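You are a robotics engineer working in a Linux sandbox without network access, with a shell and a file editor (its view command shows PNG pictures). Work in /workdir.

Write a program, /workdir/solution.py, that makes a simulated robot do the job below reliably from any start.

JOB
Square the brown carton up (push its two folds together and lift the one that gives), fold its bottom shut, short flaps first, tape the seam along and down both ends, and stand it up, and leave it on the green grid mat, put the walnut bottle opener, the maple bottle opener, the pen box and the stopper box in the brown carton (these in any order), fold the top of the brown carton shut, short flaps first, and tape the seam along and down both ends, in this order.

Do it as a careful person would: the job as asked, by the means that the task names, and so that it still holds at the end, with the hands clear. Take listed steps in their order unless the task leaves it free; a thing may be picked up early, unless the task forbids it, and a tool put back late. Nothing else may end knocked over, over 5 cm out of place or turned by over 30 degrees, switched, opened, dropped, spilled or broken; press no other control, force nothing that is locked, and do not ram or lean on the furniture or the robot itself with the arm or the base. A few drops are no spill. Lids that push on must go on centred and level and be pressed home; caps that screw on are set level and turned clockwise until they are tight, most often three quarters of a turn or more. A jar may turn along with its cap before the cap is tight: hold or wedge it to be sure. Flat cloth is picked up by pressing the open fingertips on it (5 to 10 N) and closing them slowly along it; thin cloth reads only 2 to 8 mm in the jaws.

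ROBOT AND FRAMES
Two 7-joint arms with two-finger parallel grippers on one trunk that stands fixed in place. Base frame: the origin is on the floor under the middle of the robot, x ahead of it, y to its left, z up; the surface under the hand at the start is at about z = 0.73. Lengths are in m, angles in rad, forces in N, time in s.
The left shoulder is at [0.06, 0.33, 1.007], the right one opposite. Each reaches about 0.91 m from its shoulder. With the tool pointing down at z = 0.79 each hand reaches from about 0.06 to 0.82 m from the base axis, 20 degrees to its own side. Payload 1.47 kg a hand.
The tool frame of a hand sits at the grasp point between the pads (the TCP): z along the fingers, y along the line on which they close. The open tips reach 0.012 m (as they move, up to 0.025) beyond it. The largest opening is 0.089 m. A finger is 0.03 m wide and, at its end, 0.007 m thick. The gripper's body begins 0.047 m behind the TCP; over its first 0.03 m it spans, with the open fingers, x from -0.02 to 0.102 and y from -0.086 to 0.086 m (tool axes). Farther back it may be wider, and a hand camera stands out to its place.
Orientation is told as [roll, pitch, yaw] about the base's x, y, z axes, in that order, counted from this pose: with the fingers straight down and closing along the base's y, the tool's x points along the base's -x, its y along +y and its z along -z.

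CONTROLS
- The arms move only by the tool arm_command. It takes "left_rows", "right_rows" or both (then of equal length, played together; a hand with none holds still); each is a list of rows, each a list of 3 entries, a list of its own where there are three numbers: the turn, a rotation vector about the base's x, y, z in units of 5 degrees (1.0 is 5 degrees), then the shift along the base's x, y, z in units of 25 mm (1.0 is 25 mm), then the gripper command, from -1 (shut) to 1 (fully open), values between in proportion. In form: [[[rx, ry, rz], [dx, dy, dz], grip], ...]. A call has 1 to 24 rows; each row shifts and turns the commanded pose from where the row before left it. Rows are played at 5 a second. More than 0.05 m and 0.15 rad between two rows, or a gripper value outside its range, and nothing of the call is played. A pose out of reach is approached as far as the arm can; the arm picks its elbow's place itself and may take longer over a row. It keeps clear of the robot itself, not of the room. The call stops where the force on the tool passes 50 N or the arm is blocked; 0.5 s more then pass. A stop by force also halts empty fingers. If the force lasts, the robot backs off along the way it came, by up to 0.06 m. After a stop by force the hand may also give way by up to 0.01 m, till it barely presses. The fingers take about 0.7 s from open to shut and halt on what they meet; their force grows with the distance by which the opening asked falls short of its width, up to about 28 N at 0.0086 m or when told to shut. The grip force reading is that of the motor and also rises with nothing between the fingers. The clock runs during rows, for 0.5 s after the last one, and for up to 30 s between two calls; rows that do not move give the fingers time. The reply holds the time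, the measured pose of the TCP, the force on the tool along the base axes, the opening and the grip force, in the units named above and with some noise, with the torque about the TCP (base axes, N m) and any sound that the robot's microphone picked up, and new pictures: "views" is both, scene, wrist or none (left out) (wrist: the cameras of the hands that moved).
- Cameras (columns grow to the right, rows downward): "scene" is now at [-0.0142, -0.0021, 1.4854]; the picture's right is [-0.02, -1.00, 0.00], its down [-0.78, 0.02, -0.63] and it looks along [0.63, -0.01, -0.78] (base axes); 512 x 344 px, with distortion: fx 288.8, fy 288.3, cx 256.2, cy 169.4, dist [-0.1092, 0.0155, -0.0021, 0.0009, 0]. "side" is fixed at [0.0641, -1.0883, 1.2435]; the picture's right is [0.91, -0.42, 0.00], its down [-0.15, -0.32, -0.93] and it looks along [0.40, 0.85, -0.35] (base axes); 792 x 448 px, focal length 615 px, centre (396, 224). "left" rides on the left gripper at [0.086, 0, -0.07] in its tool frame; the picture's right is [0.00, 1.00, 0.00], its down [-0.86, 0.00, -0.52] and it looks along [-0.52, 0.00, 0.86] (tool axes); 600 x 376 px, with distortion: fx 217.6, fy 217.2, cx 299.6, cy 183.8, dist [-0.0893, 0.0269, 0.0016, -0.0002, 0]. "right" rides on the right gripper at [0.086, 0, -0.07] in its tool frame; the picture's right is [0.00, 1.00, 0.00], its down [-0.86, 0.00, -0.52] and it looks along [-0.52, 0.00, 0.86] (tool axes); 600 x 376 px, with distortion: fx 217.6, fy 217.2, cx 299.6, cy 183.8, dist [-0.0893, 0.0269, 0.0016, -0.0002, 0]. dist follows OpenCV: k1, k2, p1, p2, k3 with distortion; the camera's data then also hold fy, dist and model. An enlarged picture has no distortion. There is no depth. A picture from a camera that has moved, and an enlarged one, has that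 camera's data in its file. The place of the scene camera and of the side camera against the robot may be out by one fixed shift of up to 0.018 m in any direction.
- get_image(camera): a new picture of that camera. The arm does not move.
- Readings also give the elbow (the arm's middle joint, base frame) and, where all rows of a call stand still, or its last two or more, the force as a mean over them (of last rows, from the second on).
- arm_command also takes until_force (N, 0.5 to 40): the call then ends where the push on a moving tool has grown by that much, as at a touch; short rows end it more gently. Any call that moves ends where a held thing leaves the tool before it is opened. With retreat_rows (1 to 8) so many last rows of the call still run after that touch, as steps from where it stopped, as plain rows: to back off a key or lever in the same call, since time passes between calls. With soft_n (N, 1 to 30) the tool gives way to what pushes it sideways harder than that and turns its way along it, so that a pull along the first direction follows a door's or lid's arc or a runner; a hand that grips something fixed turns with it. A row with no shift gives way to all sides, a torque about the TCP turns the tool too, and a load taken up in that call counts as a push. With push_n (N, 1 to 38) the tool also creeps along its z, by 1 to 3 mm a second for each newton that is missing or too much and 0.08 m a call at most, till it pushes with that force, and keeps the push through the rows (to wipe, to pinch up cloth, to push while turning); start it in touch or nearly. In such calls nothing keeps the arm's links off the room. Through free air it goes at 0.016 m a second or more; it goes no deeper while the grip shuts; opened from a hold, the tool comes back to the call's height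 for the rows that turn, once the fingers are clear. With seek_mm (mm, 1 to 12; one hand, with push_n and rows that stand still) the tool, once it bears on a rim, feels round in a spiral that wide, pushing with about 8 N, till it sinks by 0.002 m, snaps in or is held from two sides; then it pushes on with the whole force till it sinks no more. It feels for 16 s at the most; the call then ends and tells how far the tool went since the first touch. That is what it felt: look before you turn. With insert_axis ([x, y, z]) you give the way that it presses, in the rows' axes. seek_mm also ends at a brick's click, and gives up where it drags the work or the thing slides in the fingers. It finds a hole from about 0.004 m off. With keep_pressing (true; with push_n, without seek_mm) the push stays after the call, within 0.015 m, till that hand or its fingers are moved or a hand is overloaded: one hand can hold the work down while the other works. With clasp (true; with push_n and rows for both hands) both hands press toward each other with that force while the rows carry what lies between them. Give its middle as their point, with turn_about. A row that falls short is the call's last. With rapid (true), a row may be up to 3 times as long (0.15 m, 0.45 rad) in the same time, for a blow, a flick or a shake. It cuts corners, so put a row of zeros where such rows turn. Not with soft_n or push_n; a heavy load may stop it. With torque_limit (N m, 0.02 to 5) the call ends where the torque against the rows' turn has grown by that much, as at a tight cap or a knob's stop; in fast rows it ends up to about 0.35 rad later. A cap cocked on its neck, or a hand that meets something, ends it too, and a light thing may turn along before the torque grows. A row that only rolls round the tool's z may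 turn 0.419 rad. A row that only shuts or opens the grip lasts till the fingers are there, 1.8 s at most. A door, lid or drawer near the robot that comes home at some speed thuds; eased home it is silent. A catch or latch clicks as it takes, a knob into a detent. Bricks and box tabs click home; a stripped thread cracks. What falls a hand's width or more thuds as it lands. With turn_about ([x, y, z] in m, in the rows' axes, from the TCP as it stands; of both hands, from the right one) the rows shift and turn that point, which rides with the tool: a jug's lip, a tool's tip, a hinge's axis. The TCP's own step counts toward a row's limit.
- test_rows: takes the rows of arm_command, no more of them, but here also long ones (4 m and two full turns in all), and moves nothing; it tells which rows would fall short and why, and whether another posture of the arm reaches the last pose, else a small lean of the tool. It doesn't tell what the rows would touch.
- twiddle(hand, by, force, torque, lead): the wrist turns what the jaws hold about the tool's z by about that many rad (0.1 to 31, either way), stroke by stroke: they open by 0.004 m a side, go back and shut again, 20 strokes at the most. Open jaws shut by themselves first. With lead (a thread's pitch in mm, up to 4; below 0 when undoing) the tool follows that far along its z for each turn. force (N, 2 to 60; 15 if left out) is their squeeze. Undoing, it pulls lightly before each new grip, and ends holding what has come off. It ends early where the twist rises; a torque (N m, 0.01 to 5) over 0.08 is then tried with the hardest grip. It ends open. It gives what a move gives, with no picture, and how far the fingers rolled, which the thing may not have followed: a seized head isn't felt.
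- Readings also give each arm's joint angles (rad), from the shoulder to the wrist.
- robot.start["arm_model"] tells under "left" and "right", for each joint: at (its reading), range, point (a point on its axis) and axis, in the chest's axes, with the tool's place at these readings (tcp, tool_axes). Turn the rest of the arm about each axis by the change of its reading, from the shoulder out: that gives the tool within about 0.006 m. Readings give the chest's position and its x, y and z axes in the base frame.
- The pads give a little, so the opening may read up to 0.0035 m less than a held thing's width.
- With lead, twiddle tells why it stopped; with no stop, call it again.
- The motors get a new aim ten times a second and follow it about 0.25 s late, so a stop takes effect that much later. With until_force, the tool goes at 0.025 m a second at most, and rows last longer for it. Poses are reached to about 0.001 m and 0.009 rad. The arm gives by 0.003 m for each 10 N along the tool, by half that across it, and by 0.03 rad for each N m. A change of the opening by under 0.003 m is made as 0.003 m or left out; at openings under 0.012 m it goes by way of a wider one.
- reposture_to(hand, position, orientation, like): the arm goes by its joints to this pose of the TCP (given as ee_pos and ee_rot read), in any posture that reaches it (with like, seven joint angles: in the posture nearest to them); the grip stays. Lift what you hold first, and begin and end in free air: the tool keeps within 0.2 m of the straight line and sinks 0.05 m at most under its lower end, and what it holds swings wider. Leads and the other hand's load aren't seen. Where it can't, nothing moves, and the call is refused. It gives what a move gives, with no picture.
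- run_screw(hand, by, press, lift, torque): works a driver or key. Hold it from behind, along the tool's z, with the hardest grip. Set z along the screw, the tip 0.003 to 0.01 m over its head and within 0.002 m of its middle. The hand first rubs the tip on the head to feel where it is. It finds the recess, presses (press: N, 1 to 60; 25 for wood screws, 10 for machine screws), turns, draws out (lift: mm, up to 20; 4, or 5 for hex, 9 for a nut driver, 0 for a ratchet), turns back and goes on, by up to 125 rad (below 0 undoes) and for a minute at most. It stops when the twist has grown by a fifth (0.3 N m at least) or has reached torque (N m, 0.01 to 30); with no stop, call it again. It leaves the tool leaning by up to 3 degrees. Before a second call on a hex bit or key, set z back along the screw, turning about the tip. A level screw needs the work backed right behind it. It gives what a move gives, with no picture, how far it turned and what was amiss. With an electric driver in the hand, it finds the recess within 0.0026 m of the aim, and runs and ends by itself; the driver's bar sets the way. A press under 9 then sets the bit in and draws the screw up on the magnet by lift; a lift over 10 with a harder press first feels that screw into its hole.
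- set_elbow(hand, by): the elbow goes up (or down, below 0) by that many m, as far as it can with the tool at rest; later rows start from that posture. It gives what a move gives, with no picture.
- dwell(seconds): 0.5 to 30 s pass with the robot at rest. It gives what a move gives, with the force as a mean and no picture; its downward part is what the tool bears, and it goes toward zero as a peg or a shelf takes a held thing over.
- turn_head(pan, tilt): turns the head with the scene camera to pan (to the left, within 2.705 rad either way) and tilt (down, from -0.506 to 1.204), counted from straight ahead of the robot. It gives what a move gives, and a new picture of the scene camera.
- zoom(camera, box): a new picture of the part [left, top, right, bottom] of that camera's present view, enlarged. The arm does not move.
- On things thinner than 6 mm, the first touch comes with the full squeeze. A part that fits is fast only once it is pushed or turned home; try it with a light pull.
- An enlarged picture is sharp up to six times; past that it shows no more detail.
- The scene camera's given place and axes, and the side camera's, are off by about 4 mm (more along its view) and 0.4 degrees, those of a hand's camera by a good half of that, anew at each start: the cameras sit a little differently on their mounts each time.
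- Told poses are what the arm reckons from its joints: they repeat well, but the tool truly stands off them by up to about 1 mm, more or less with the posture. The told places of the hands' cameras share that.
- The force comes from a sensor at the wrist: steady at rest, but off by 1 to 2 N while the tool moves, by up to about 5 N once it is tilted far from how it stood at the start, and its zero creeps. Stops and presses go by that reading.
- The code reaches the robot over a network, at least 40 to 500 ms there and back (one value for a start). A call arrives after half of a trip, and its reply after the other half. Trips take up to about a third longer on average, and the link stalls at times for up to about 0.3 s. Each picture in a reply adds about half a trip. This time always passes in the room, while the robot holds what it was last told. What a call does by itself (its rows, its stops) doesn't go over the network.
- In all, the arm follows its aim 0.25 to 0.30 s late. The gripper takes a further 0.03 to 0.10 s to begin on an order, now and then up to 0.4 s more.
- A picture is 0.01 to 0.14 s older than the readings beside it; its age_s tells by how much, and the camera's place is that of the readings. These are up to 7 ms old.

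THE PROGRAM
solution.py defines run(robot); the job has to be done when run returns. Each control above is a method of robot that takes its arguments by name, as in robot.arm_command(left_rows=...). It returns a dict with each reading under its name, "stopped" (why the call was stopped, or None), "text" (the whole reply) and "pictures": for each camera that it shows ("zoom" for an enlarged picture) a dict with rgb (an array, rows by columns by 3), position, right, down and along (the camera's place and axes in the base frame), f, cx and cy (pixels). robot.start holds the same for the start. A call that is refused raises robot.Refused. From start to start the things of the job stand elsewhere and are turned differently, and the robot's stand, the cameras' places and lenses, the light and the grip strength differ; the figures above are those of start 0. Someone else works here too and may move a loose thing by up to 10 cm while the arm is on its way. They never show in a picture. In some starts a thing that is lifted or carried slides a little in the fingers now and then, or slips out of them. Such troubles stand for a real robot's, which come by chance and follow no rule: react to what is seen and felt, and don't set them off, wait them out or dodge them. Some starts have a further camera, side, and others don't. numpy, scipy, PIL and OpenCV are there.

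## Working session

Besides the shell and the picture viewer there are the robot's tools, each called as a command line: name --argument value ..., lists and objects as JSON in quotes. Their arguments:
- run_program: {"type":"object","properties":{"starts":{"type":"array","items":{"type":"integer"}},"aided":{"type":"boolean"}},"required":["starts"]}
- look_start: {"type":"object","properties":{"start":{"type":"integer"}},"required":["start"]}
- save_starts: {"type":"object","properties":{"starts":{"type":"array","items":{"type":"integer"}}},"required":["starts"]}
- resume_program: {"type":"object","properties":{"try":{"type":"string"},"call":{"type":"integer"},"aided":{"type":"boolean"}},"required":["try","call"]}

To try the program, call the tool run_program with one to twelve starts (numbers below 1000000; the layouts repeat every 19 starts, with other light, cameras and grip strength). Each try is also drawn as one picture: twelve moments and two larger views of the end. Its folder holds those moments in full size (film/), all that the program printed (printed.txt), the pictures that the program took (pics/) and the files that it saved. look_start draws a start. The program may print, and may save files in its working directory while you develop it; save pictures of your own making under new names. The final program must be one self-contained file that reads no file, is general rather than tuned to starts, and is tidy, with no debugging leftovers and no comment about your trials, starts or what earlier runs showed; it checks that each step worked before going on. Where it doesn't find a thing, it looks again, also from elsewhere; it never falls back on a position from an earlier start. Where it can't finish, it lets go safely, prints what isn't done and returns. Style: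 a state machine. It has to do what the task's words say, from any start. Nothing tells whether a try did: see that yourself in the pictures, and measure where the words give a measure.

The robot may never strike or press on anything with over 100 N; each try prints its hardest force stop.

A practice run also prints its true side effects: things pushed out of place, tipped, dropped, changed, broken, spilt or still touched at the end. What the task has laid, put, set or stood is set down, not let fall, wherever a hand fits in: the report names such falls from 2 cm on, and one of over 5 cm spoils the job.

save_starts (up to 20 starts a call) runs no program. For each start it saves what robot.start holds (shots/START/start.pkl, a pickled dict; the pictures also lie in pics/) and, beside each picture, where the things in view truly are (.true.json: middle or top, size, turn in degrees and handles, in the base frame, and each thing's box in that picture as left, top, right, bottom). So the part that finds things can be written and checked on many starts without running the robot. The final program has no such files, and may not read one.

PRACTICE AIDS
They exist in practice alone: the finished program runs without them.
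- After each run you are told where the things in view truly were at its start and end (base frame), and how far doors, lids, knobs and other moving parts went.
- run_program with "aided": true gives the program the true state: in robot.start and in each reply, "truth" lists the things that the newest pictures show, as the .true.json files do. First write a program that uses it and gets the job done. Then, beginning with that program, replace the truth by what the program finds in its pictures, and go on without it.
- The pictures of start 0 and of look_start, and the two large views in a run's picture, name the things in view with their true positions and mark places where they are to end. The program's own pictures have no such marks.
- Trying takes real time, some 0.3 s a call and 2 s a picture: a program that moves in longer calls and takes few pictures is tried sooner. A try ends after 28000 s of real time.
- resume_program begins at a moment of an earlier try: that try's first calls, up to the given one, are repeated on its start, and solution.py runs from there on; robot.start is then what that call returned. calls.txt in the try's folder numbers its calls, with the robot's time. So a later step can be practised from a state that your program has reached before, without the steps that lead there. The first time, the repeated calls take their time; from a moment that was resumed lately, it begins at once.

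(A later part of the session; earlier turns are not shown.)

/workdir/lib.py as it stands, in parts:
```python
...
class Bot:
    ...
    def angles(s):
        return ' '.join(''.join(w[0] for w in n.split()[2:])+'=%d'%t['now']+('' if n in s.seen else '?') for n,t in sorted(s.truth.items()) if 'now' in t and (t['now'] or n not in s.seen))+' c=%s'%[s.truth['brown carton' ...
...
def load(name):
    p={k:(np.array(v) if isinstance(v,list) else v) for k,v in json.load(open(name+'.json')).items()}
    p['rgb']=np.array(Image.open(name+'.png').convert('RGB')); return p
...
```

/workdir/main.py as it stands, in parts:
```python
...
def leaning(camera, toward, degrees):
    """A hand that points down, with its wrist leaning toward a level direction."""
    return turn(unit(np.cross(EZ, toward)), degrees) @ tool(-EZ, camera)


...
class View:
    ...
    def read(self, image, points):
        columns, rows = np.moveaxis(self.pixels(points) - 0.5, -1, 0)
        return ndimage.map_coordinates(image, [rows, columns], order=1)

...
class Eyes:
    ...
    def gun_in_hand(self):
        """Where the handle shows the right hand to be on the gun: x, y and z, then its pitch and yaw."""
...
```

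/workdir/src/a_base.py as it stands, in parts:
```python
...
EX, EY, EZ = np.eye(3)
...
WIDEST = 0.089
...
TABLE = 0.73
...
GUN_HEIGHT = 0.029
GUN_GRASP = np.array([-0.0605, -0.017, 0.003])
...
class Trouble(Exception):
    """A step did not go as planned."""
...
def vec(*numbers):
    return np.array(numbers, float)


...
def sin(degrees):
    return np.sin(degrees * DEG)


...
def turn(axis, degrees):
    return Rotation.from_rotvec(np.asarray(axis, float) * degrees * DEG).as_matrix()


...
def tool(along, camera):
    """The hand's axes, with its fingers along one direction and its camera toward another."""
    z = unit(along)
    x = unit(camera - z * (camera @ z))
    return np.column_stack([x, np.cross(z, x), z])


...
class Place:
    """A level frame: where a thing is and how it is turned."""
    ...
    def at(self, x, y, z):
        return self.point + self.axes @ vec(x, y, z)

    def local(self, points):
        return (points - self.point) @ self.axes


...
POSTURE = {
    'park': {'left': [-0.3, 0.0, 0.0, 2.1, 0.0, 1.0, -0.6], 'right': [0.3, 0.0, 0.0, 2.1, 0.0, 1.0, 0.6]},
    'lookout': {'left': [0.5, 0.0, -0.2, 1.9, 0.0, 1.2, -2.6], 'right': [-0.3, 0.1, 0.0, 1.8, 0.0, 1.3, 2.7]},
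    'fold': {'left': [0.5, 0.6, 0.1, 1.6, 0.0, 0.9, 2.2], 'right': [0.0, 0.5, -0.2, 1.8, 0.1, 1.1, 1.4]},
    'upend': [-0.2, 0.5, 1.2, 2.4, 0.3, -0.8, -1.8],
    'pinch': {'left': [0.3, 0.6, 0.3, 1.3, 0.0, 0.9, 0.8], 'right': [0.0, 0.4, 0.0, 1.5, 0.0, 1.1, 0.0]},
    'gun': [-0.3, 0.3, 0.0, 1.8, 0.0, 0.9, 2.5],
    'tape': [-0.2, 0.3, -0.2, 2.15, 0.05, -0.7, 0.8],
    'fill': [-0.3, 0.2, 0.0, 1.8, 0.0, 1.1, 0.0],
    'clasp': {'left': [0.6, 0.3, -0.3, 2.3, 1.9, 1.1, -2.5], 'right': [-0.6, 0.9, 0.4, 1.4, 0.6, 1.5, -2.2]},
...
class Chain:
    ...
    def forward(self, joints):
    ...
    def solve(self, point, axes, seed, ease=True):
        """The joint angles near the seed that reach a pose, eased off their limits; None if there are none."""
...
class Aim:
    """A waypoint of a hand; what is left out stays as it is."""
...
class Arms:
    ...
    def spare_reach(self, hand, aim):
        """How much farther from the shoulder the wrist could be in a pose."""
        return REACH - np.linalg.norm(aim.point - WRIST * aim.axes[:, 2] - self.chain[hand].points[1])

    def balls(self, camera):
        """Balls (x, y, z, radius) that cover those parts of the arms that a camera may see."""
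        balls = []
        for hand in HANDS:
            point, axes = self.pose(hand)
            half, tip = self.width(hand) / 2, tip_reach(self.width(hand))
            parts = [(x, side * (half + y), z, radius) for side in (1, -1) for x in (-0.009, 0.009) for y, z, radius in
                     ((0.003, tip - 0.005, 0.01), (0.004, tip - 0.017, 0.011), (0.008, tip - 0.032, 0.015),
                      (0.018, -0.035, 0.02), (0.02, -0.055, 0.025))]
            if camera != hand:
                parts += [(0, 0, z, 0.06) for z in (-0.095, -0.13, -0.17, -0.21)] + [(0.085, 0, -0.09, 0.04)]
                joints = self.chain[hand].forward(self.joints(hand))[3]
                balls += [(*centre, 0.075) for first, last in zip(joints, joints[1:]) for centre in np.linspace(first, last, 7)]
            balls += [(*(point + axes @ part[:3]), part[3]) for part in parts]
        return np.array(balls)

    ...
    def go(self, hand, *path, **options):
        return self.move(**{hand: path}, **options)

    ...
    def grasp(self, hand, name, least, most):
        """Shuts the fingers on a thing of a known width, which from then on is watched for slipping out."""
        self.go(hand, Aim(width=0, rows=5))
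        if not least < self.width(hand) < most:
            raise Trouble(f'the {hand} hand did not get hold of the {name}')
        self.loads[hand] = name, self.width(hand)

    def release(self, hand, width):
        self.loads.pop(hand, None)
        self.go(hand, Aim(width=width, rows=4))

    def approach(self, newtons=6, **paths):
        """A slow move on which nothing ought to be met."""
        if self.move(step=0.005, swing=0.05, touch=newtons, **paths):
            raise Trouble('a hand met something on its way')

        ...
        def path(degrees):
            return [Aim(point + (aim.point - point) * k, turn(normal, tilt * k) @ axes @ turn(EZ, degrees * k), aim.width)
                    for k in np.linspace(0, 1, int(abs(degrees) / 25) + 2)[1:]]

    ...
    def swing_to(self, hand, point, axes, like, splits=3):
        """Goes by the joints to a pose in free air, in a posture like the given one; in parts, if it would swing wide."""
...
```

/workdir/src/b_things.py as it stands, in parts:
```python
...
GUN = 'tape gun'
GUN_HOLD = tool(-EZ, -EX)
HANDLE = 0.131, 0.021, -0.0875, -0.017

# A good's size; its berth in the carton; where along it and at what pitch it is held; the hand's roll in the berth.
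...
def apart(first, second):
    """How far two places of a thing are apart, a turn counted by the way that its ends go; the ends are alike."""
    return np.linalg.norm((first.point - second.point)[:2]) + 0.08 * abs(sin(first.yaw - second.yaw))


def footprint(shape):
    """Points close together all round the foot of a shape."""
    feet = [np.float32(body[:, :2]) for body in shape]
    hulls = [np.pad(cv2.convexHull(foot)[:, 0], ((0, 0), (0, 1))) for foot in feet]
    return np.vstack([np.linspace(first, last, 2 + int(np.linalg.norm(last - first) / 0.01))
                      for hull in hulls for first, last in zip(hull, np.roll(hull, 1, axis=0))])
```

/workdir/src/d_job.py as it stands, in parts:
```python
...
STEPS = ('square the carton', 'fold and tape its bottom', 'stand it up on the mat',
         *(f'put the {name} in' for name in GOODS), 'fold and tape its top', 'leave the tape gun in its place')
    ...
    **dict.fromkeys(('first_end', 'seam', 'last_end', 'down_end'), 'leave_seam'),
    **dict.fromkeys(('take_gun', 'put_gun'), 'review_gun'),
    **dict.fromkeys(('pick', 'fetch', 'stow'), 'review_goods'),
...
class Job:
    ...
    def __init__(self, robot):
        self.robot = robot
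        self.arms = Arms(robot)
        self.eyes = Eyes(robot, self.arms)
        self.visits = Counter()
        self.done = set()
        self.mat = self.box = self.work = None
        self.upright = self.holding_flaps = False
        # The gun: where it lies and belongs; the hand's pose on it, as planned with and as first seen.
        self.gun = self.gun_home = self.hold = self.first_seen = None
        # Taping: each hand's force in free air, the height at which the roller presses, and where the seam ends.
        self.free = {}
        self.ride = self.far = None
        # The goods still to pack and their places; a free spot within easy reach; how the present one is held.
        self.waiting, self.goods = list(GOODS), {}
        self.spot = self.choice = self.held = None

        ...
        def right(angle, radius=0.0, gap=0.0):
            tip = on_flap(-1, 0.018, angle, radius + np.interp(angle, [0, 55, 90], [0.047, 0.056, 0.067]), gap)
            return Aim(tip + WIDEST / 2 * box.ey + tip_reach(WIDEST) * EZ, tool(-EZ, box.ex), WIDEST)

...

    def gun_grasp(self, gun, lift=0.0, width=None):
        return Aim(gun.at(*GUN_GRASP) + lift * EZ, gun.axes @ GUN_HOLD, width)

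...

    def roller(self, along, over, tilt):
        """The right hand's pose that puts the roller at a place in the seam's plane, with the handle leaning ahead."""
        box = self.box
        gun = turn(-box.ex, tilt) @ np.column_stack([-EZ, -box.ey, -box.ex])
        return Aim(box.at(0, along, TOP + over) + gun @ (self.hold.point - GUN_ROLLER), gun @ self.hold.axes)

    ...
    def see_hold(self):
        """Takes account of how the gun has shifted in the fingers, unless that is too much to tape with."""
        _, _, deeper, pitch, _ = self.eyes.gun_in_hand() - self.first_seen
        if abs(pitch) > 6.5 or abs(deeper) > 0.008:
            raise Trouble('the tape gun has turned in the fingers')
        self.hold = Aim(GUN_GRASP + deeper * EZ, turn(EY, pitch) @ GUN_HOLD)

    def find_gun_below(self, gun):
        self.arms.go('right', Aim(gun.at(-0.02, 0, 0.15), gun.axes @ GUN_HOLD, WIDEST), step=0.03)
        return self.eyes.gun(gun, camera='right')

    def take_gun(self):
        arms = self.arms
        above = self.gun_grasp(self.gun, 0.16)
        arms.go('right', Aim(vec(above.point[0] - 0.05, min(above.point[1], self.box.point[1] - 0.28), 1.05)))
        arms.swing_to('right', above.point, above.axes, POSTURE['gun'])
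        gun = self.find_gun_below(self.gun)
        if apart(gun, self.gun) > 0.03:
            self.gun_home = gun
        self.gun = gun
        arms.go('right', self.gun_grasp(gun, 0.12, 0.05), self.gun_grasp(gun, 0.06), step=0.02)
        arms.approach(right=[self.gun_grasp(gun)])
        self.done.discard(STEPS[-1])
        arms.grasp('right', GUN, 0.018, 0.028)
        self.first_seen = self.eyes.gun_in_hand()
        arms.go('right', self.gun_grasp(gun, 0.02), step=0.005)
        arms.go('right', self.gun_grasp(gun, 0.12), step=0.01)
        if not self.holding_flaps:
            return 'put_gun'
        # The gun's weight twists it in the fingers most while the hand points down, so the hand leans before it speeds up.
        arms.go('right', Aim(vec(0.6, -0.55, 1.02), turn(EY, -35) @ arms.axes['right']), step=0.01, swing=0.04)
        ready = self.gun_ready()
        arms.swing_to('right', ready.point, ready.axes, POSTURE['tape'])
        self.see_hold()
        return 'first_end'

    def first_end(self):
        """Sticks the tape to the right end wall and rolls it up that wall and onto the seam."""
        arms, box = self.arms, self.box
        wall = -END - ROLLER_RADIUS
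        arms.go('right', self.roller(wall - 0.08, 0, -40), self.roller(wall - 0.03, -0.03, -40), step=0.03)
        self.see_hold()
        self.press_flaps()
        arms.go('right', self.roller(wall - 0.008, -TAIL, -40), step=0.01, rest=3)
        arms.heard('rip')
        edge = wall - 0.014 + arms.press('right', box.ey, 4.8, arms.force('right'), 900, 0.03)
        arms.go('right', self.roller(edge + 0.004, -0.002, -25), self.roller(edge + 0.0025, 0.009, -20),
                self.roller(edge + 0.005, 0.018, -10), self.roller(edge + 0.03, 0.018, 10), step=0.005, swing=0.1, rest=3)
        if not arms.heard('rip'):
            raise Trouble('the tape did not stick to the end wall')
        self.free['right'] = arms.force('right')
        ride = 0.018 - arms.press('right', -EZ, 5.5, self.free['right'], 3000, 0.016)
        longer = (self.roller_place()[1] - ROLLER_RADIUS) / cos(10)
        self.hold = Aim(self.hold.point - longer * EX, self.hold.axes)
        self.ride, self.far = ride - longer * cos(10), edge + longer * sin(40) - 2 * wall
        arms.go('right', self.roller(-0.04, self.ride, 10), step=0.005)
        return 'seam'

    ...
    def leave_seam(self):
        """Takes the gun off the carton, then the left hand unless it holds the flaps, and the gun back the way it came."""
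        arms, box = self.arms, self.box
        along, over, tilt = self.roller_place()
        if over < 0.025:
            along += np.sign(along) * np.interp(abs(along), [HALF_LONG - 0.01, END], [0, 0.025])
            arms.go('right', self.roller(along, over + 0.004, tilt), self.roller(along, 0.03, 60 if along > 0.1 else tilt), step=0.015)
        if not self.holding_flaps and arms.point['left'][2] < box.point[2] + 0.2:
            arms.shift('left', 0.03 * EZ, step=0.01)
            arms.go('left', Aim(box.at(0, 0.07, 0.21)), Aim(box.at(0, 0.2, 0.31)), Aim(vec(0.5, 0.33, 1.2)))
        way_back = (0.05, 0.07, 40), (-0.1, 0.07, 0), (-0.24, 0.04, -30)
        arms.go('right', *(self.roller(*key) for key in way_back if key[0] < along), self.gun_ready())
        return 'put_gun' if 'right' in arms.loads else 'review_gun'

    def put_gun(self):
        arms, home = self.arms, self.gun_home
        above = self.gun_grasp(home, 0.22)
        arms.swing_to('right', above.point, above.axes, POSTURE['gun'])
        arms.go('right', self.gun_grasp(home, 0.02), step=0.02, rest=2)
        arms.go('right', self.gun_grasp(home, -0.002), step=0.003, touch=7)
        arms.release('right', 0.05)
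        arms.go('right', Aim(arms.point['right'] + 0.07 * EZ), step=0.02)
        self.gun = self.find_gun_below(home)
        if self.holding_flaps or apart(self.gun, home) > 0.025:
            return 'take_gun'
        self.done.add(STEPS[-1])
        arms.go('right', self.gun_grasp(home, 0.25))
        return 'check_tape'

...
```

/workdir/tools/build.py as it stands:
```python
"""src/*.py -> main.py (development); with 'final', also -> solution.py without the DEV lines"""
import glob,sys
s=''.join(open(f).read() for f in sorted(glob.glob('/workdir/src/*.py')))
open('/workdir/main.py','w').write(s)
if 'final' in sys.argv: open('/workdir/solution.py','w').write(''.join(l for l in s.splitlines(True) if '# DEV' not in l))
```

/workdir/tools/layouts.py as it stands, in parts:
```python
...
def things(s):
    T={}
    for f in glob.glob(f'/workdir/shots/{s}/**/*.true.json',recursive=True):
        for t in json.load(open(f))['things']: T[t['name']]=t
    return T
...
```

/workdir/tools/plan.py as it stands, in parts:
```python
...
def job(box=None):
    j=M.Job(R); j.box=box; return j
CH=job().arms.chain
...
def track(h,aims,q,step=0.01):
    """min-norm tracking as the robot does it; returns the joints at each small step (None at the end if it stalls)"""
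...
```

View /workdir/tmp/m.png

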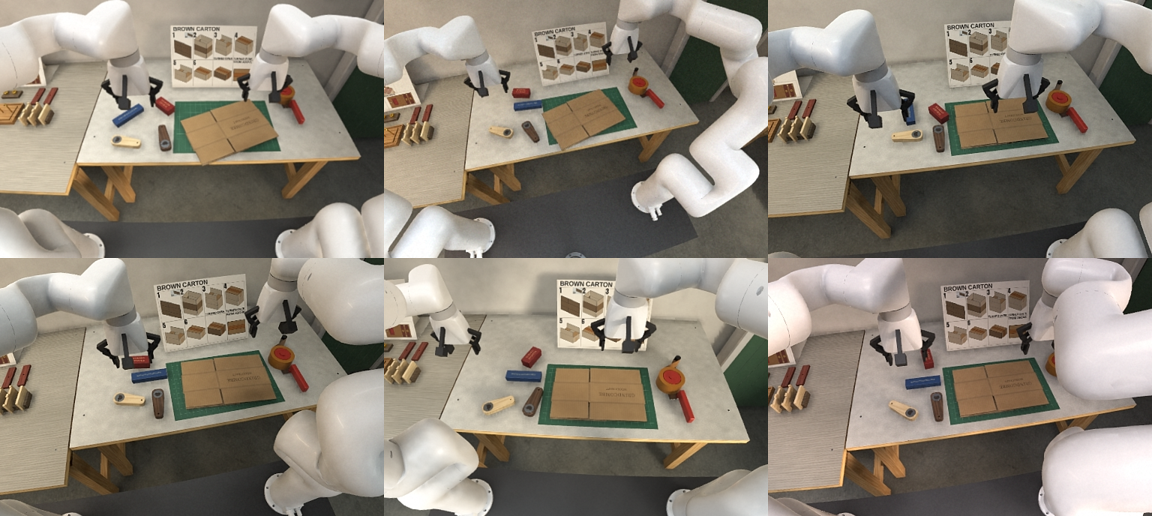

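```bash
cd /workdir; cp -r src tmp/src_before_063; python3 - <<'E'
import re
p='src/a_base.py'; s=open(p).read()
s=s.replace("""    'tape': [-0.2, 0.3, -0.2, 2.15, 0.05, -0.7, 0.8],
""","""    'tipped': [-0.7, 0.5, 0.1, 1.8, 0.5, 1.2, 2.2],
    'tape': [-0.3, 0.38, -0.2, 2.32, 0.05, -0.7, 1.3],
""")
s=s.replace('''    def balls(self, camera):
''','''    def reachable(self, hand, aim):
        """A pose, drawn back toward the robot where the arm is too short for it."""
        return Aim(aim.point - 1.2 * max(0.0, 0.02 - self.spare_reach(hand, aim)) * EX, aim.axes, aim.width)

    def balls(self, camera):
''')
open(p,'w').write(s)

p='src/d_job.py'; s=open(p).read()
s=s.replace("""        # The gun: where it lies and belongs; the hand's pose on it, as planned with and as first seen.
        self.gun = self.gun_home = self.hold = self.first_seen = None
""","""        # The gun: where it lies and belongs; the hand's lean on it, and its pose as planned with and as first seen.
        self.gun = self.gun_home = self.hold = self.first_seen = None
        self.lean = UPRIGHT
""")
a=s.index("    def gun_grasp(self"); b=s.index("    def roller(self")
s=s[:a]+'''    def gun_grasp(self, gun, lift=0.0, tip=0.0, width=None):
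        """The right hand at the handle of the gun, which may be lifted, or tipped onto its right rim."""
        grip = gun_grip(gun, *self.lean)
        rim, tipped = gun.at(0, -0.055, -GUN_HEIGHT), turn(gun.ex, tip)
        point = rim + tipped @ (grip.point - rim) - lift * grip.axes[:, 2]
        return self.arms.reachable('right', Aim(point, tipped @ grip.axes, width))

    def least_lean(self, gun):
        """The pitch and roll of the most upright grip on the gun that the arm reaches."""
        for lean in sorted(product(range(-20, 31, 10), range(-30, 31, 10)), key=lambda lean: np.hypot(lean[0], 2 * lean[1])):
            if self.arms.spare_reach('right', gun_grip(gun, *lean)) > 0.02:
                return lean
        raise Trouble('the tape gun is out of reach')

    def gun_ready(self):
        """The pose beside the carton in which the wrist is already bent back, and its joint angles."""
        joints = vec(*POSTURE['tape'])
        joints[0] += 1.5 * (self.box.point[1] + 0.2)
        return Aim(*self.arms.chain['right'].forward(joints)[:2]), joints

'''+s[b:]
a=s.index("    def find_gun_below(self"); b=s.index("    def first_end(self")
s=s[:a]+'''    def find_gun_below(self, gun):
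        grip = gun_grip(gun, *self.lean)
        view = Aim(grip.point + grip.axes @ vec(-0.04, 0, -0.147), grip.axes, WIDEST)
        self.arms.go('right', self.arms.reachable('right', view), step=0.03)
        return self.eyes.gun(gun, camera='right')

    def take_gun(self):
        arms = self.arms
        self.lean = self.least_lean(self.gun)
        above = self.gun_grasp(self.gun, 0.16)
        arms.go('right', Aim(vec(min(above.point[0] - 0.05, 0.6), min(above.point[1], self.box.point[1] - 0.28), 1.05)))
        arms.swing_to('right', above.point, above.axes, POSTURE['gun'])
        gun = self.find_gun_below(self.gun)
        self.lean = self.least_lean(gun)
        if gun_moved(gun, self.gun) and self.lean == UPRIGHT:
            self.gun_home = gun
        self.gun = gun
        arms.go('right', self.gun_grasp(gun, 0.12, width=0.05), self.gun_grasp(gun, 0.06), step=0.02)
        arms.approach(right=[self.gun_grasp(gun)])
        self.done.discard(STEPS[-1])
        arms.grasp('right', GUN, 0.018, 0.03)
        if not self.holding_flaps or self.lean != UPRIGHT or gun_moved(gun, self.gun_home):
            arms.go('right', self.gun_grasp(gun, 0.02), step=0.005)
            arms.go('right', self.gun_grasp(gun, 0.16), step=0.02)
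            return 'put_gun'
        self.first_seen = self.eyes.gun_in_hand()
        # The gun's weight twists it in the fingers most while it lies level, so it is tipped before it leaves the table.
        arms.go('right', *(self.gun_grasp(gun, 0, tip) for tip in (10, 20, 30, TIPPED)), self.gun_grasp(gun, 0.02, TIPPED),
                step=0.005, swing=0.06)
        lifted = self.gun_grasp(gun, 0.12, TIPPED)
        arms.go('right', lifted, Aim(lifted.point + 0.04 * EZ, turn(gun.ey, -25) @ lifted.axes), step=0.015, swing=0.06)
        ready, joints = self.gun_ready()
        arms.swing_to('right', ready.point, ready.axes, joints)
        self.see_hold()
        return 'first_end'

'''+s[b:]
s=s.replace("for key in way_back if key[0] < along), self.gun_ready())","for key in way_back if key[0] < along), self.gun_ready()[0])")
a=s.index("    def put_gun(self"); b=s.index("        arms.release('right', 0.05)")
s=s[:a]+'''    def put_gun(self):
        arms, home = self.arms, self.gun_home
        tip = TIPPED if self.lean == UPRIGHT else 0
        above = self.gun_grasp(home, 0.18, tip)
        arms.swing_to('right', above.point, above.axes, POSTURE['tipped'])
        arms.go('right', self.gun_grasp(home, 0.03, tip), step=0.02)
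        arms.go('right', *(self.gun_grasp(home, 0.006, share * tip) for share in (1, 0.75, 0.5, 0.25, 0)), step=0.008, swing=0.08, rest=2)
        arms.go('right', self.gun_grasp(home, -0.002), step=0.003, touch=7)
'''+s[b:]
s=s.replace("""        arms.go('right', Aim(arms.point['right'] + 0.07 * EZ), step=0.02)
        self.gun = self.find_gun_below(home)
        if self.holding_flaps or apart(self.gun, home) > 0.025:
""","""        arms.go('right', self.gun_grasp(home, 0.07), step=0.02)
        self.gun = self.find_gun_below(home)
        if self.holding_flaps or gun_moved(self.gun, home):
""")
open(p,'w').write(s)

p='src/b_things.py'; s=open(p).read()
s=s.replace("""GUN_HOLD = tool(-EZ, -EX)
""","""GUN_HOLD = tool(-EZ, -EX)
UPRIGHT, TIPPED = (0, 0), 40
""")
s=s.replace('''def footprint(shape):
''','''def gun_moved(first, second):
    return max(np.linalg.norm(first.at(x, 0, 0) - second.at(x, 0, 0)) for x in (-0.08, 0.08)) > 0.03


def gun_grip(gun, pitch, roll):
    """A hand round the gun's handle, with its wrist leaning toward the nose and toward the gun's right."""
    axes = gun.axes @ turn(EX, roll) @ turn(EY, pitch) @ GUN_HOLD
    return Aim(gun.at(*GUN_GRASP) - 0.02 * abs(sin(roll)) * axes[:, 2], axes)


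def footprint(shape):
''')
open(p,'w').write(s)
E
python3 tools/build.py; cat > tmp/g3.py <<'E'
import sys,json; sys.path.insert(0,'/workdir/tools')
from plan import *
from layouts import things
G=json.load(open('/workdir/tools/guns.json')); c=CH['right']
parts=[(vec(0.141,-0.051,0),0.03),(vec(0.036,0.009,0),0.06),(vec(-0.153,-0.017,0),0.015)]
for n in range(19):
    m=things(n)['green grid mat']['top']; j=job(Place(np.clip(0.55,m[0]-0.06,m[0]+0.04),np.clip(-0.15,m[1]-0.04,m[1]+0.03),0.854,15))
    g=Place(*G[str(n)]); a=j.gun_grasp(g,0.16); q=c.solve(a.point,a.axes,np.array(POSTURE['gun']))
    l=j.gun_grasp(g,0.12,40)
    q1=track('right',[j.gun_grasp(g)]+[j.gun_grasp(g,0,t) for t in(10,20,30,40)]+[l,Aim(l.point+0.04*EZ,turn(g.ey,-25)@l.axes)],q)[-1]
    r,qr=j.gun_ready(); a=j.gun_grasp(g,0.18,40); q2=c.solve(a.point,a.axes,np.array(POSTURE['tipped']))
    o=f'{n} {j.least_lean(g)} {q1} {q2}'
    for qa in(q1,q2):
        low,lean,near,deep=9,0,9,0
        for k in np.linspace(0,1,20):
            p,R=c.forward(qa+(qr-qa)*k)[:2]; lean=max(lean,-R[2,2])
            for x,rad in parts:
                w=p+R@GUN_HOLD.T@(x-GUN_GRASP); low=min(low,w[2]-rad-TABLE); near=min(near,np.linalg.norm(np.maximum(np.abs(j.box.local(w))-(0.08,0.115,0.05),0))-rad)
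                if w[1]+rad>m[1]-0.25: deep=max(deep,w[0]+rad-m[0]-0.25+1)
        o+=f' | low {low:.3f} cos {lean:.2f} near {near:.3f} board {deep-1:.2f}'
    print(o)
E
python3 tmp/g3.py
```

```text
0 (0, 0) [-0.8783  0.6039  0.3491  1.4786  0.6216  1.2969  2.1174] [-0.6596  0.8176  0.1417  0.9637  0.4692  1.7685  2.5465] | low 0.069 cos 0.91 near 0.152 board -0.08 | low 0.090 cos 0.95 near 0.152 board -0.07
1 (0, 0) [-0.9544  0.6705  0.2158  1.3167  0.5519  1.5999  1.9066] [-0.7808  0.8695  0.1013  0.8444  0.3639  1.979   2.2903] | low 0.064 cos 0.95 near 0.150 board -0.03 | low 0.076 cos 0.98 near 0.150 board -0.01
2 (0, 0) [-0.9764  0.6541  0.2465  1.3574  0.5805  1.5124  1.9762] [-0.7875  0.8772  0.0949  0.839   0.4144  1.9354  2.3777] | low 0.068 cos 0.94 near 0.139 board -0.14 | low 0.081 cos 0.97 near 0.139 board -0.12
3 (0, 0) [-0.7449  0.1663  0.218   2.0648  0.8236  1.2095  1.942 ] [-0.6241  0.3236  0.1614  1.7301  0.531   1.5076  2.4447] | low 0.078 cos 0.92 near 0.109 board -0.11 | low 0.091 cos 0.96 near 0.102 board -0.09
4 (0, 0) [-0.7666  0.0956  0.2266  2.1489  0.829   1.223   1.9083] [-0.6309  0.2456  0.1613  1.8337  0.534   1.4977  2.4109] | low 0.079 cos 0.93 near 0.136 board -1.00 | low 0.091 cos 0.96 near 0.131 board -1.00
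5 (0, 0) [-0.9433  0.3952  0.1562  1.7339  0.669   1.4345  1.8654] [-0.7834  0.5528  0.0769  1.3692  0.4335  1.7384  2.3056] | low 0.069 cos 0.94 near 0.150 board -0.04 | low 0.079 cos 0.97 near 0.150 board -0.02
6 (0, 0) [-0.8729  0.1192  0.0945  2.1124  0.8077  1.2723  1.8771] [-0.7735  0.2649  0.069   1.7995  0.527   1.5408  2.3654] | low 0.079 cos 0.93 near 0.150 board -0.04 | low 0.088 cos 0.96 near 0.150 board -0.03
7 (0, 0) [-0.0789  0.1837 -0.4519  2.081   1.0927  1.011   2.083 ] [-0.6309  0.3368  0.1294  1.7372  0.6644  1.3061  2.675 ] | low 0.087 cos 0.90 near 0.144 board -1.00 | low 0.094 cos 0.93 near 0.144 board -1.00
8 (0, 0) [-0.8174  0.4817  0.3424  1.6547  0.6614  1.2804  2.0472] [-0.5994  0.6821  0.175   1.1895  0.4546  1.6919  2.5039] | low 0.070 cos 0.92 near 0.152 board -0.07 | low 0.088 cos 0.96 near 0.150 board -0.05
9 (0, 0) [-0.986   0.4014  0.1424  1.7263  0.6867  1.4183  1.8839] [-0.8235  0.5667  0.0506  1.3483  0.4574  1.7355  2.3248] | low 0.071 cos 0.94 near 0.146 board -0.05 | low 0.081 cos 0.97 near 0.146 board -0.04
10 (0, 0) [-0.7786 -0.0595  0.1638  2.3202  0.837   1.2573  1.8481] [-0.6735  0.0824  0.1431  2.0361  0.5429  1.4873  2.3492] | low 0.083 cos 0.93 near 0.128 board -1.00 | low 0.092 cos 0.96 near 0.122 board -1.00
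11 (0, 0) [-0.7704  0.092   0.2246  2.1539  0.8354  1.2155  1.913 ] [-0.6354  0.2428  0.1578  1.838   0.5394  1.492   2.4166] | low 0.079 cos 0.93 near 0.140 board -1.00 | low 0.091 cos 0.96 near 0.135 board -1.00
12 (0, 0) [-1.0016  0.5344  0.1577  1.5236  0.6179  1.5246  1.8734] [-0.8321  0.7226  0.0617  1.0925  0.4099  1.8645  2.2909] | low 0.066 cos 0.95 near 0.146 board -0.04 | low 0.078 cos 0.98 near 0.146 board -0.03
13 (0, 0) [-0.839   0.3642  0.2602  1.7994  0.6992  1.3233  1.9435] [-0.6563  0.5302  0.1483  1.4189  0.4564  1.6574  2.4053] | low 0.072 cos 0.93 near 0.152 board -1.00 | low 0.084 cos 0.96 near 0.152 board -1.00
14 (0, 0) [-0.8432  0.6951  0.2049  1.2568  0.4586  1.7506  1.7628] [-0.6719  0.8806  0.1574  0.8157  0.2287  2.0629  2.1305] | low 0.054 cos 0.96 near 0.150 board -0.02 | low 0.067 cos 0.99 near 0.150 board 0.03
15 (0, 0) [-0.9264  0.4984  0.231   1.5988  0.651   1.4043  1.9579] [-0.7391  0.696   0.1051  1.1493  0.4433  1.7787  2.3978] | low 0.070 cos 0.93 near 0.150 board -0.08 | low 0.083 cos 0.97 near 0.150 board -0.07
16 (0, 0) [-0.7953  0.074   0.0345  2.1815  0.9132  1.135   1.9671] [-0.7783  0.2332  0.0577  1.855   0.6074  1.4363  2.4798] | low 0.082 cos 0.92 near 0.152 board -0.04 | low 0.095 cos 0.95 near 0.152 board -0.03
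17 (0, 0) [-0.9437  0.3816  0.146   1.7517  0.6706  1.4377  1.8542] [-0.7881  0.5351  0.0736  1.3957  0.4321  1.7336  2.2951] | low 0.069 cos 0.95 near 0.150 board -0.04 | low 0.079 cos 0.97 near 0.150 board -0.02
18 (0, 0) [-0.9031  0.5008  0.2935  1.6194  0.6841  1.278   2.0616] [-0.6948  0.7183  0.1195  1.1265  0.4911  1.7083  2.5191] | low 0.071 cos 0.92 near 0.144 board -0.13 | low 0.090 cos 0.95 near 0.144 board -0.12
```

```bash
cd /workdir; cat > tmp/g4.py <<'E'
import sys,json; sys.path.insert(0,'/workdir/tools')
from plan import *
from layouts import things
G=json.load(open('/workdir/tools/guns.json')); c=CH['right']
parts=[(vec(0.141,-0.051,0),0.03),(vec(0.036,0.009,0),0.06),(vec(-0.153,-0.017,0),0.015)]
for qm in ([0,0.2,-0.2,2.0,1.0,0.6,1.2],[0,0.2,-0.2,2.1,1.0,0.5,1.2],[0,0.2,-0.2,2.05,0.7,0.4,1.4],[0,0.2,-0.2,2.05,0.5,0.25,1.5]):
  for n in (0,2,4,7,10,12,14):
    m=things(n)['green grid mat']['top']; j=job(Place(np.clip(0.55,m[0]-0.06,m[0]+0.04),np.clip(-0.15,m[1]-0.04,m[1]+0.03),0.854,15))
    g=Place(*G[str(n)]); a=j.gun_grasp(g,0.16); q=c.solve(a.point,a.axes,np.array(POSTURE['gun']))
    l=j.gun_grasp(g,0.1,40); r,qr=j.gun_ready(); qm=np.array(qm); qm[0]=qr[0]-0.1; mid=Aim(*c.forward(qm)[:2])
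    q1=track('right',[j.gun_grasp(g)]+[j.gun_grasp(g,0,t) for t in(10,20,30,40)]+[l],q)[-1]
    T=track('right',[mid],q1); o=f'{n} {mid.point} {mid.axes[:,2]} {T[-1]}'
    for Q in(T,np.linspace(T[-1],qr,20)):
        low,lean,near,deep=9,0,9,0
        for qq in Q:
            p,R=c.forward(qq)[:2]; lean=max(lean,-R[2,2])
            for x,rad in parts:
                w=p+R@GUN_HOLD.T@(x-GUN_GRASP); low=min(low,w[2]-rad-TABLE); near=min(near,np.linalg.norm(np.maximum(np.abs(j.box.local(w))-(0.08,0.115,0.05),0))-rad)
                if w[1]+rad>m[1]-0.25: deep=max(deep,w[0]+rad-m[0]-0.25+1)
        o+=f' | low {low:.3f} cos {lean:.2f} near {near:.3f} board {deep-1:.2f}'
    print(o)
  print()
E
python3 tmp/g4.py; python3 - <<'E'
import sys; sys.path.insert(0,'/workdir/tools')
from layouts import things
T=things(5); print(T.keys())
E
```

```text
0 [ 0.6182 -0.5778  0.9661] [ 0.6475  0.1426 -0.7486] [-0.9297  0.2115  0.4489  2.02    0.8324  0.5088  1.295 ] | low 0.095 cos 0.89 near 0.214 board -1.00 | low 0.111 cos 0.79 near 0.152 board -0.08
2 [ 0.5845 -0.6429  0.9661] [ 0.6599  0.064  -0.7486] [-0.9427  0.2033  0.334   2.0159  0.8672  0.5254  1.2742] | low 0.095 cos 0.90 near 0.190 board -1.00 | low 0.111 cos 0.79 near 0.139 board -0.15
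4 [ 0.6352 -0.5353  0.9661] [ 0.635   0.1907 -0.7486] [-0.7437  0.2031  0.3298  2.0157  0.8684  0.526   1.2735] | low 0.095 cos 0.88 near 0.117 board -1.00 | low 0.111 cos 0.79 near 0.154 board -1.00
7 [ 0.6182 -0.5778  0.9661] [ 0.6475  0.1426 -0.7486] [-0.1263  0.2144 -0.416   1.9939  1.0521  0.6346  1.1735] | low 0.095 cos 0.86 near 0.143 board -1.00 | low 0.110 cos 0.81 near 0.144 board -1.00
10 [ 0.6352 -0.5353  0.9661] [ 0.635   0.1907 -0.7486] [-0.7279  0.2022  0.3128  2.0151  0.8732  0.5284  1.2707] | low 0.095 cos 0.88 near 0.108 board -1.00 | low 0.111 cos 0.79 near 0.163 board -1.00
12 [ 0.5845 -0.6429  0.9661] [ 0.6599  0.064  -0.7486] [-0.8862  0.2002  0.2736  2.0138  0.8841  0.5339  1.2643] | low 0.095 cos 0.90 near 0.195 board -1.00 | low 0.112 cos 0.79 near 0.146 board -0.05
14 [ 0.6065 -0.6027  0.9661] [ 0.6533  0.1133 -0.7486] [-0.8051  0.2     0.267   2.0136  0.8859  0.5348  1.2633] | low 0.095 cos 0.92 near 0.146 board -0.02 | low 0.112 cos 0.79 near 0.150 board -0.04

0 [ 0.5893 -0.5875  0.9246] [ 0.606   0.0817 -0.7913] [-0.9309  0.2101  0.4387  2.1225  0.8201  0.4093  1.3093] | low 0.095 cos 0.90 near 0.206 board -1.00 | low 0.105 cos 0.81 near 0.152 board -0.09
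2 [ 0.5547 -0.649   0.9246] [ 0.6114  0.0086 -0.7913] [-0.9424  0.2023  0.3247  2.1178  0.8583  0.4258  1.285 ] | low 0.095 cos 0.91 near 0.181 board -1.00 | low 0.105 cos 0.81 near 0.139 board -0.15
4 [ 0.6071 -0.5471  0.9246] [ 0.5982  0.1269 -0.7913] [-0.7499  0.2025  0.3273  2.1179  0.8575  0.4255  1.2855] | low 0.095 cos 0.90 near 0.117 board -1.00 | low 0.105 cos 0.81 near 0.154 board -1.00
7 [ 0.5893 -0.5875  0.9246] [ 0.606   0.0817 -0.7913] [-0.1205  0.2151 -0.4188  2.0931  1.056   0.5357  1.1692] | low 0.095 cos 0.88 near 0.143 board -1.00 | low 0.102 cos 0.83 near 0.144 board -1.00
10 [ 0.6071 -0.5471  0.9246] [ 0.5982  0.1269 -0.7913] [-0.7365  0.2017  0.3132  2.1174  0.862   0.4275  1.2827] | low 0.095 cos 0.90 near 0.108 board -1.00 | low 0.105 cos 0.81 near 0.163 board -1.00
12 [ 0.5547 -0.649   0.9246] [ 0.6114  0.0086 -0.7913] [-0.8867  0.1995  0.2662  2.1156  0.8763  0.4341  1.2737] | low 0.095 cos 0.91 near 0.188 board -1.00 | low 0.106 cos 0.82 near 0.146 board -0.05
14 [ 0.5772 -0.611   0.9246] [ 0.6091  0.0544 -0.7913] [-0.8051  0.1992  0.2592  2.1153  0.8784  0.4351  1.2724] | low 0.095 cos 0.93 near 0.146 board -0.03 | low 0.106 cos 0.82 near 0.150 board -0.04

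0 [ 0.5986 -0.6222  0.9537] [ 0.571  -0.0754 -0.8175] [-0.8445  0.2027  0.339   2.0712  0.4893  0.3444  1.5437] | low 0.095 cos 0.94 near 0.216 board -1.00 | low 0.113 cos 0.82 near 0.152 board -0.08
2 [ 0.5597 -0.6845  0.9537] [ 0.5578 -0.1432 -0.8175] [-0.8681  0.1979  0.2397  2.0673  0.5329  0.3538  1.5132] | low 0.095 cos 0.95 near 0.192 board -1.00 | low 0.113 cos 0.82 near 0.139 board -0.15
4 [ 0.6189 -0.581   0.9537] [ 0.575  -0.0324 -0.8175] [-0.7079  0.1994  0.2756  2.0687  0.5176  0.3504  1.5239] | low 0.095 cos 0.94 near 0.117 board -1.00 | low 0.113 cos 0.82 near 0.154 board -1.00
7 [ 0.5986 -0.6222  0.9537] [ 0.571  -0.0754 -0.8175] [-0.0841  0.2197 -0.4551  2.039   0.7948  0.4348  1.3389] | low 0.095 cos 0.92 near 0.143 board -1.00 | low 0.113 cos 0.82 near 0.144 board -1.00
10 [ 0.6189 -0.581   0.9537] [ 0.575  -0.0324 -0.8175] [-0.7082  0.1994  0.2759  2.0687  0.5175  0.3503  1.524 ] | low 0.095 cos 0.94 near 0.108 board -1.00 | low 0.113 cos 0.82 near 0.163 board -1.00
12 [ 0.5597 -0.6845  0.9537] [ 0.5578 -0.1432 -0.8175] [-0.8239  0.1964  0.1941  2.0655  0.5519  0.3582  1.5001] | low 0.095 cos 0.95 near 0.195 board -1.00 | low 0.113 cos 0.82 near 0.146 board -0.05
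14 [ 0.5849 -0.6461  0.9537] [ 0.567  -0.101  -0.8175] [-0.7414  0.1962  0.1863  2.0652  0.555   0.3589  1.4979] | low 0.095 cos 0.96 near 0.146 board -0.03 | low 0.113 cos 0.82 near 0.150 board -0.03

0 [ 0.6052 -0.6512  0.9781] [ 0.582  -0.2326 -0.7792] [-0.7843  0.1989  0.2624  2.0681  0.2408  0.2174  1.6903] | low 0.095 cos 0.96 near 0.216 board -1.00 | low 0.113 cos 0.78 near 0.152 board -0.08
2 [ 0.5628 -0.7142  0.9781] [ 0.5499 -0.3006 -0.7792] [-0.816   0.1957  0.1744  2.0653  0.2945  0.2221  1.6503] | low 0.095 cos 0.97 near 0.192 board -1.00 | low 0.113 cos 0.78 near 0.139 board -0.14
4 [ 0.6277 -0.6095  0.9781] [ 0.5978 -0.1883 -0.7792] [-0.6778  0.1976  0.2311  2.0672  0.2603  0.219   1.6757] | low 0.095 cos 0.96 near 0.117 board -1.00 | low 0.113 cos 0.78 near 0.154 board -1.00
7 [ 0.6052 -0.6512  0.9781] [ 0.582  -0.2326 -0.7792] [-0.0695  0.2218 -0.4638  2.0357  0.6417  0.2803  1.3997] | low 0.095 cos 0.94 near 0.143 board -1.00 | low 0.113 cos 0.78 near 0.144 board -1.00
10 [ 0.6277 -0.6095  0.9781] [ 0.5978 -0.1883 -0.7792] [-0.6878  0.198   0.241   2.0675  0.2542  0.2185  1.6803] | low 0.095 cos 0.96 near 0.108 board -1.00 | low 0.113 cos 0.78 near 0.163 board -1.00
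12 [ 0.5628 -0.7142  0.9781] [ 0.5499 -0.3006 -0.7792] [-0.7793  0.1949  0.1377  2.0641  0.3161  0.2242  1.6344] | low 0.095 cos 0.97 near 0.195 board -1.00 | low 0.113 cos 0.78 near 0.146 board -0.04
14 [ 0.5902 -0.6754  0.9781] [ 0.5709 -0.2585 -0.7792] [-0.6974  0.1947  0.1308  2.0638  0.32    0.2247  1.6315] | low 0.095 cos 0.98 near 0.146 board -0.03 | low 0.113 cos 0.78 near 0.150 board -0.03

dict_keys(['brown carton', 'green grid mat', 'walnut bottle opener', 'brown carton inside', 'maple bottle opener', 'pen box', 'stopper box', 'brown carton back bottom flap', 'brown carton front bottom flap', 'brown carton back wall', 'brown carton left bottom flap', 'brown carton right bottom flap', 'brown carton left wall', 'brown carton back top flap', 'brown carton front top flap', 'brown carton left top flap'])
```

```bash
cd /workdir; python3 - <<'E'
p='src/d_job.py'; s=open(p).read()
a=s.index("        # The gun's weight twists it in the fingers most while it lies level"); b=s.index("        self.see_hold()\n        return 'first_end'")
s=s[:a]+'''        return 'lift_gun'

    def lift_gun(self):
        """The gun's weight twists it in the fingers most while it is level, so it is tipped on the table and carried so."""
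        arms, gun = self.arms, self.gun
        ready, joints = self.gun_ready()
        arms.go('right', *(self.gun_grasp(gun, 0, share * TIPPED) for share in (0.25, 0.5, 0.75, 1)),
                self.gun_grasp(gun, 0.02, TIPPED), step=0.005, swing=0.06)
        keys = np.linspace((*self.gun_grasp(gun, 0.1, TIPPED).point, gun.yaw - 180, gun.yaw - 90),
                           (*(ready.point + vec(0, 0.06, 0.02)), -115, -170), 5)
        arms.go('right', *(Aim(key[:3], leaning(*(turn(EZ, yaw) @ EX for yaw in key[3:]), TIPPED)) for key in keys),
                step=0.015, swing=0.08)
        arms.swing_to('right', ready.point, ready.axes, joints)
'''+s[b:]
s=s.replace("dict.fromkeys(('take_gun', 'put_gun'), 'review_gun')","dict.fromkeys(('take_gun', 'lift_gun', 'put_gun'), 'review_gun')")
open(p,'w').write(s)
E
python3 tools/build.py; cat > tmp/g4.py <<'E'
import sys,json; sys.path.insert(0,'/workdir/tools')
from plan import *
from layouts import things
np.set_printoptions(precision=2,suppress=True,linewidth=200)
G=json.load(open('/workdir/tools/guns.json')); c=CH['right']
parts=[(vec(0.141,-0.051,0),0.03),(vec(0.036,0.009,0),0.06),(vec(-0.153,-0.017,0),0.015)]
for n in range(19):
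    m=things(n)['green grid mat']['top']; j=job(Place(np.clip(0.55,m[0]-0.06,m[0]+0.04),np.clip(-0.15,m[1]-0.04,m[1]+0.03),0.854,15))
    g=gun=Place(*G[str(n)]); a=j.gun_grasp(g,0.16); q=c.solve(a.point,a.axes,np.array(POSTURE['gun']))
    ready,qr=j.gun_ready()
    keys = np.linspace((*j.gun_grasp(gun, 0.1, TIPPED).point, gun.yaw - 180, gun.yaw - 90),(*(ready.point + vec(0, 0.06, 0.02)), -115, -170), 5)
    q1=track('right',[j.gun_grasp(g)]+[j.gun_grasp(g,0,t) for t in(10,20,30,40)],q)[-1]
    T=track('right',[Aim(key[:3], leaning(*(turn(EZ, yaw) @ EX for yaw in key[3:]), TIPPED)) for key in keys],q1); o=f'{n} {T[-1]}'
    for Q in(T[10:],np.linspace(T[-1],qr,20)):
        low,lean,near,deep=9,0,9,0
        for qq in Q:
            p,R=c.forward(qq)[:2]; lean=max(lean,-R[2,2])
            for x,rad in parts:
                w=p+R@GUN_HOLD.T@(x-GUN_GRASP); low=min(low,w[2]-rad-TABLE); near=min(near,np.linalg.norm(np.maximum(np.abs(j.box.local(w))-(0.08,0.115,0.05),0))-rad)
                if w[1]+rad>m[1]-0.25: deep=max(deep,w[0]+rad-m[0]-0.25+1)
        o+=f' | low {low:.3f} cos {lean:.2f} near {near:.3f} board {deep-1:.2f}'
    print(o)
E
python3 tmp/g4.py
```

```text
0 [-0.92  0.17  0.55  2.06  0.72  0.42  1.01] | low 0.086 cos 0.78 near 0.148 board -0.05 | low 0.110 cos 0.78 near 0.148 board -0.08
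1 [-0.87  0.17  0.43  2.05  0.77  0.48  0.92] | low 0.086 cos 0.78 near 0.141 board -0.03 | low 0.109 cos 0.79 near 0.141 board -0.04
2 [-0.99  0.17  0.45  2.03  0.78  0.55  0.84] | low 0.086 cos 0.78 near 0.122 board -0.13 | low 0.106 cos 0.80 near 0.122 board -0.15
3 [-0.71  0.16  0.33  2.06  0.78  0.45  0.97] | low 0.086 cos 0.78 near 0.087 board -0.04 | low 0.111 cos 0.78 near 0.148 board -0.04
4 [-0.65  0.16  0.37  2.07  0.73  0.37  1.08] | low 0.086 cos 0.78 near 0.117 board -0.02 | low 0.113 cos 0.77 near 0.154 board -0.02
5 [-0.81  0.16  0.37  2.05  0.79  0.49  0.91] | low 0.086 cos 0.78 near 0.141 board -0.04 | low 0.110 cos 0.79 near 0.141 board -0.04
6 [-0.74  0.16  0.29  2.05  0.81  0.49  0.9 ] | low 0.086 cos 0.78 near 0.141 board -0.05 | low 0.110 cos 0.79 near 0.141 board -0.04
7 [-0.06  0.17 -0.37  2.04  0.94  0.52  0.87] | low 0.095 cos 0.78 near 0.141 board -0.13 | low 0.111 cos 0.80 near 0.141 board -0.14
8 [-0.86  0.17  0.48  2.06  0.74  0.43  0.99] | low 0.086 cos 0.78 near 0.138 board -0.03 | low 0.111 cos 0.78 near 0.148 board -0.08
9 [-0.9   0.17  0.35  2.03  0.81  0.56  0.83] | low 0.086 cos 0.78 near 0.128 board -0.05 | low 0.106 cos 0.80 near 0.128 board -0.06
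10 [-0.63  0.16  0.34  2.07  0.74  0.38  1.08] | low 0.086 cos 0.78 near 0.108 board 0.03 | low 0.113 cos 0.77 near 0.163 board 0.03
11 [-0.65  0.16  0.37  2.07  0.73  0.37  1.08] | low 0.086 cos 0.78 near 0.122 board -0.02 | low 0.113 cos 0.77 near 0.154 board -0.02
12 [-0.92  0.17  0.37  2.03  0.8   0.56  0.83] | low 0.086 cos 0.78 near 0.128 board -0.05 | low 0.106 cos 0.80 near 0.128 board -0.05
13 [-0.79  0.16  0.41  2.06  0.76  0.44  0.98] | low 0.086 cos 0.78 near 0.140 board -0.09 | low 0.111 cos 0.78 near 0.148 board -0.09
14 [-0.82  0.16  0.37  2.05  0.79  0.48  0.91] | low 0.086 cos 0.78 near 0.141 board -0.02 | low 0.109 cos 0.79 near 0.141 board -0.04
15 [-0.87  0.17  0.43  2.05  0.77  0.48  0.92] | low 0.086 cos 0.78 near 0.141 board -0.07 | low 0.109 cos 0.79 near 0.141 board -0.09
16 [-0.64  0.16  0.25  2.05  0.8   0.46  0.95] | low 0.086 cos 0.78 near 0.148 board -0.04 | low 0.112 cos 0.78 near 0.148 board -0.03
17 [-0.81  0.16  0.36  2.05  0.79  0.49  0.91] | low 0.086 cos 0.78 near 0.141 board -0.04 | low 0.110 cos 0.79 near 0.141 board -0.04
18 [-0.87  0.17  0.49  2.06  0.74  0.43  0.99] | low 0.086 cos 0.78 near 0.141 board -0.11 | low 0.111 cos 0.78 near 0.141 board -0.13
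```

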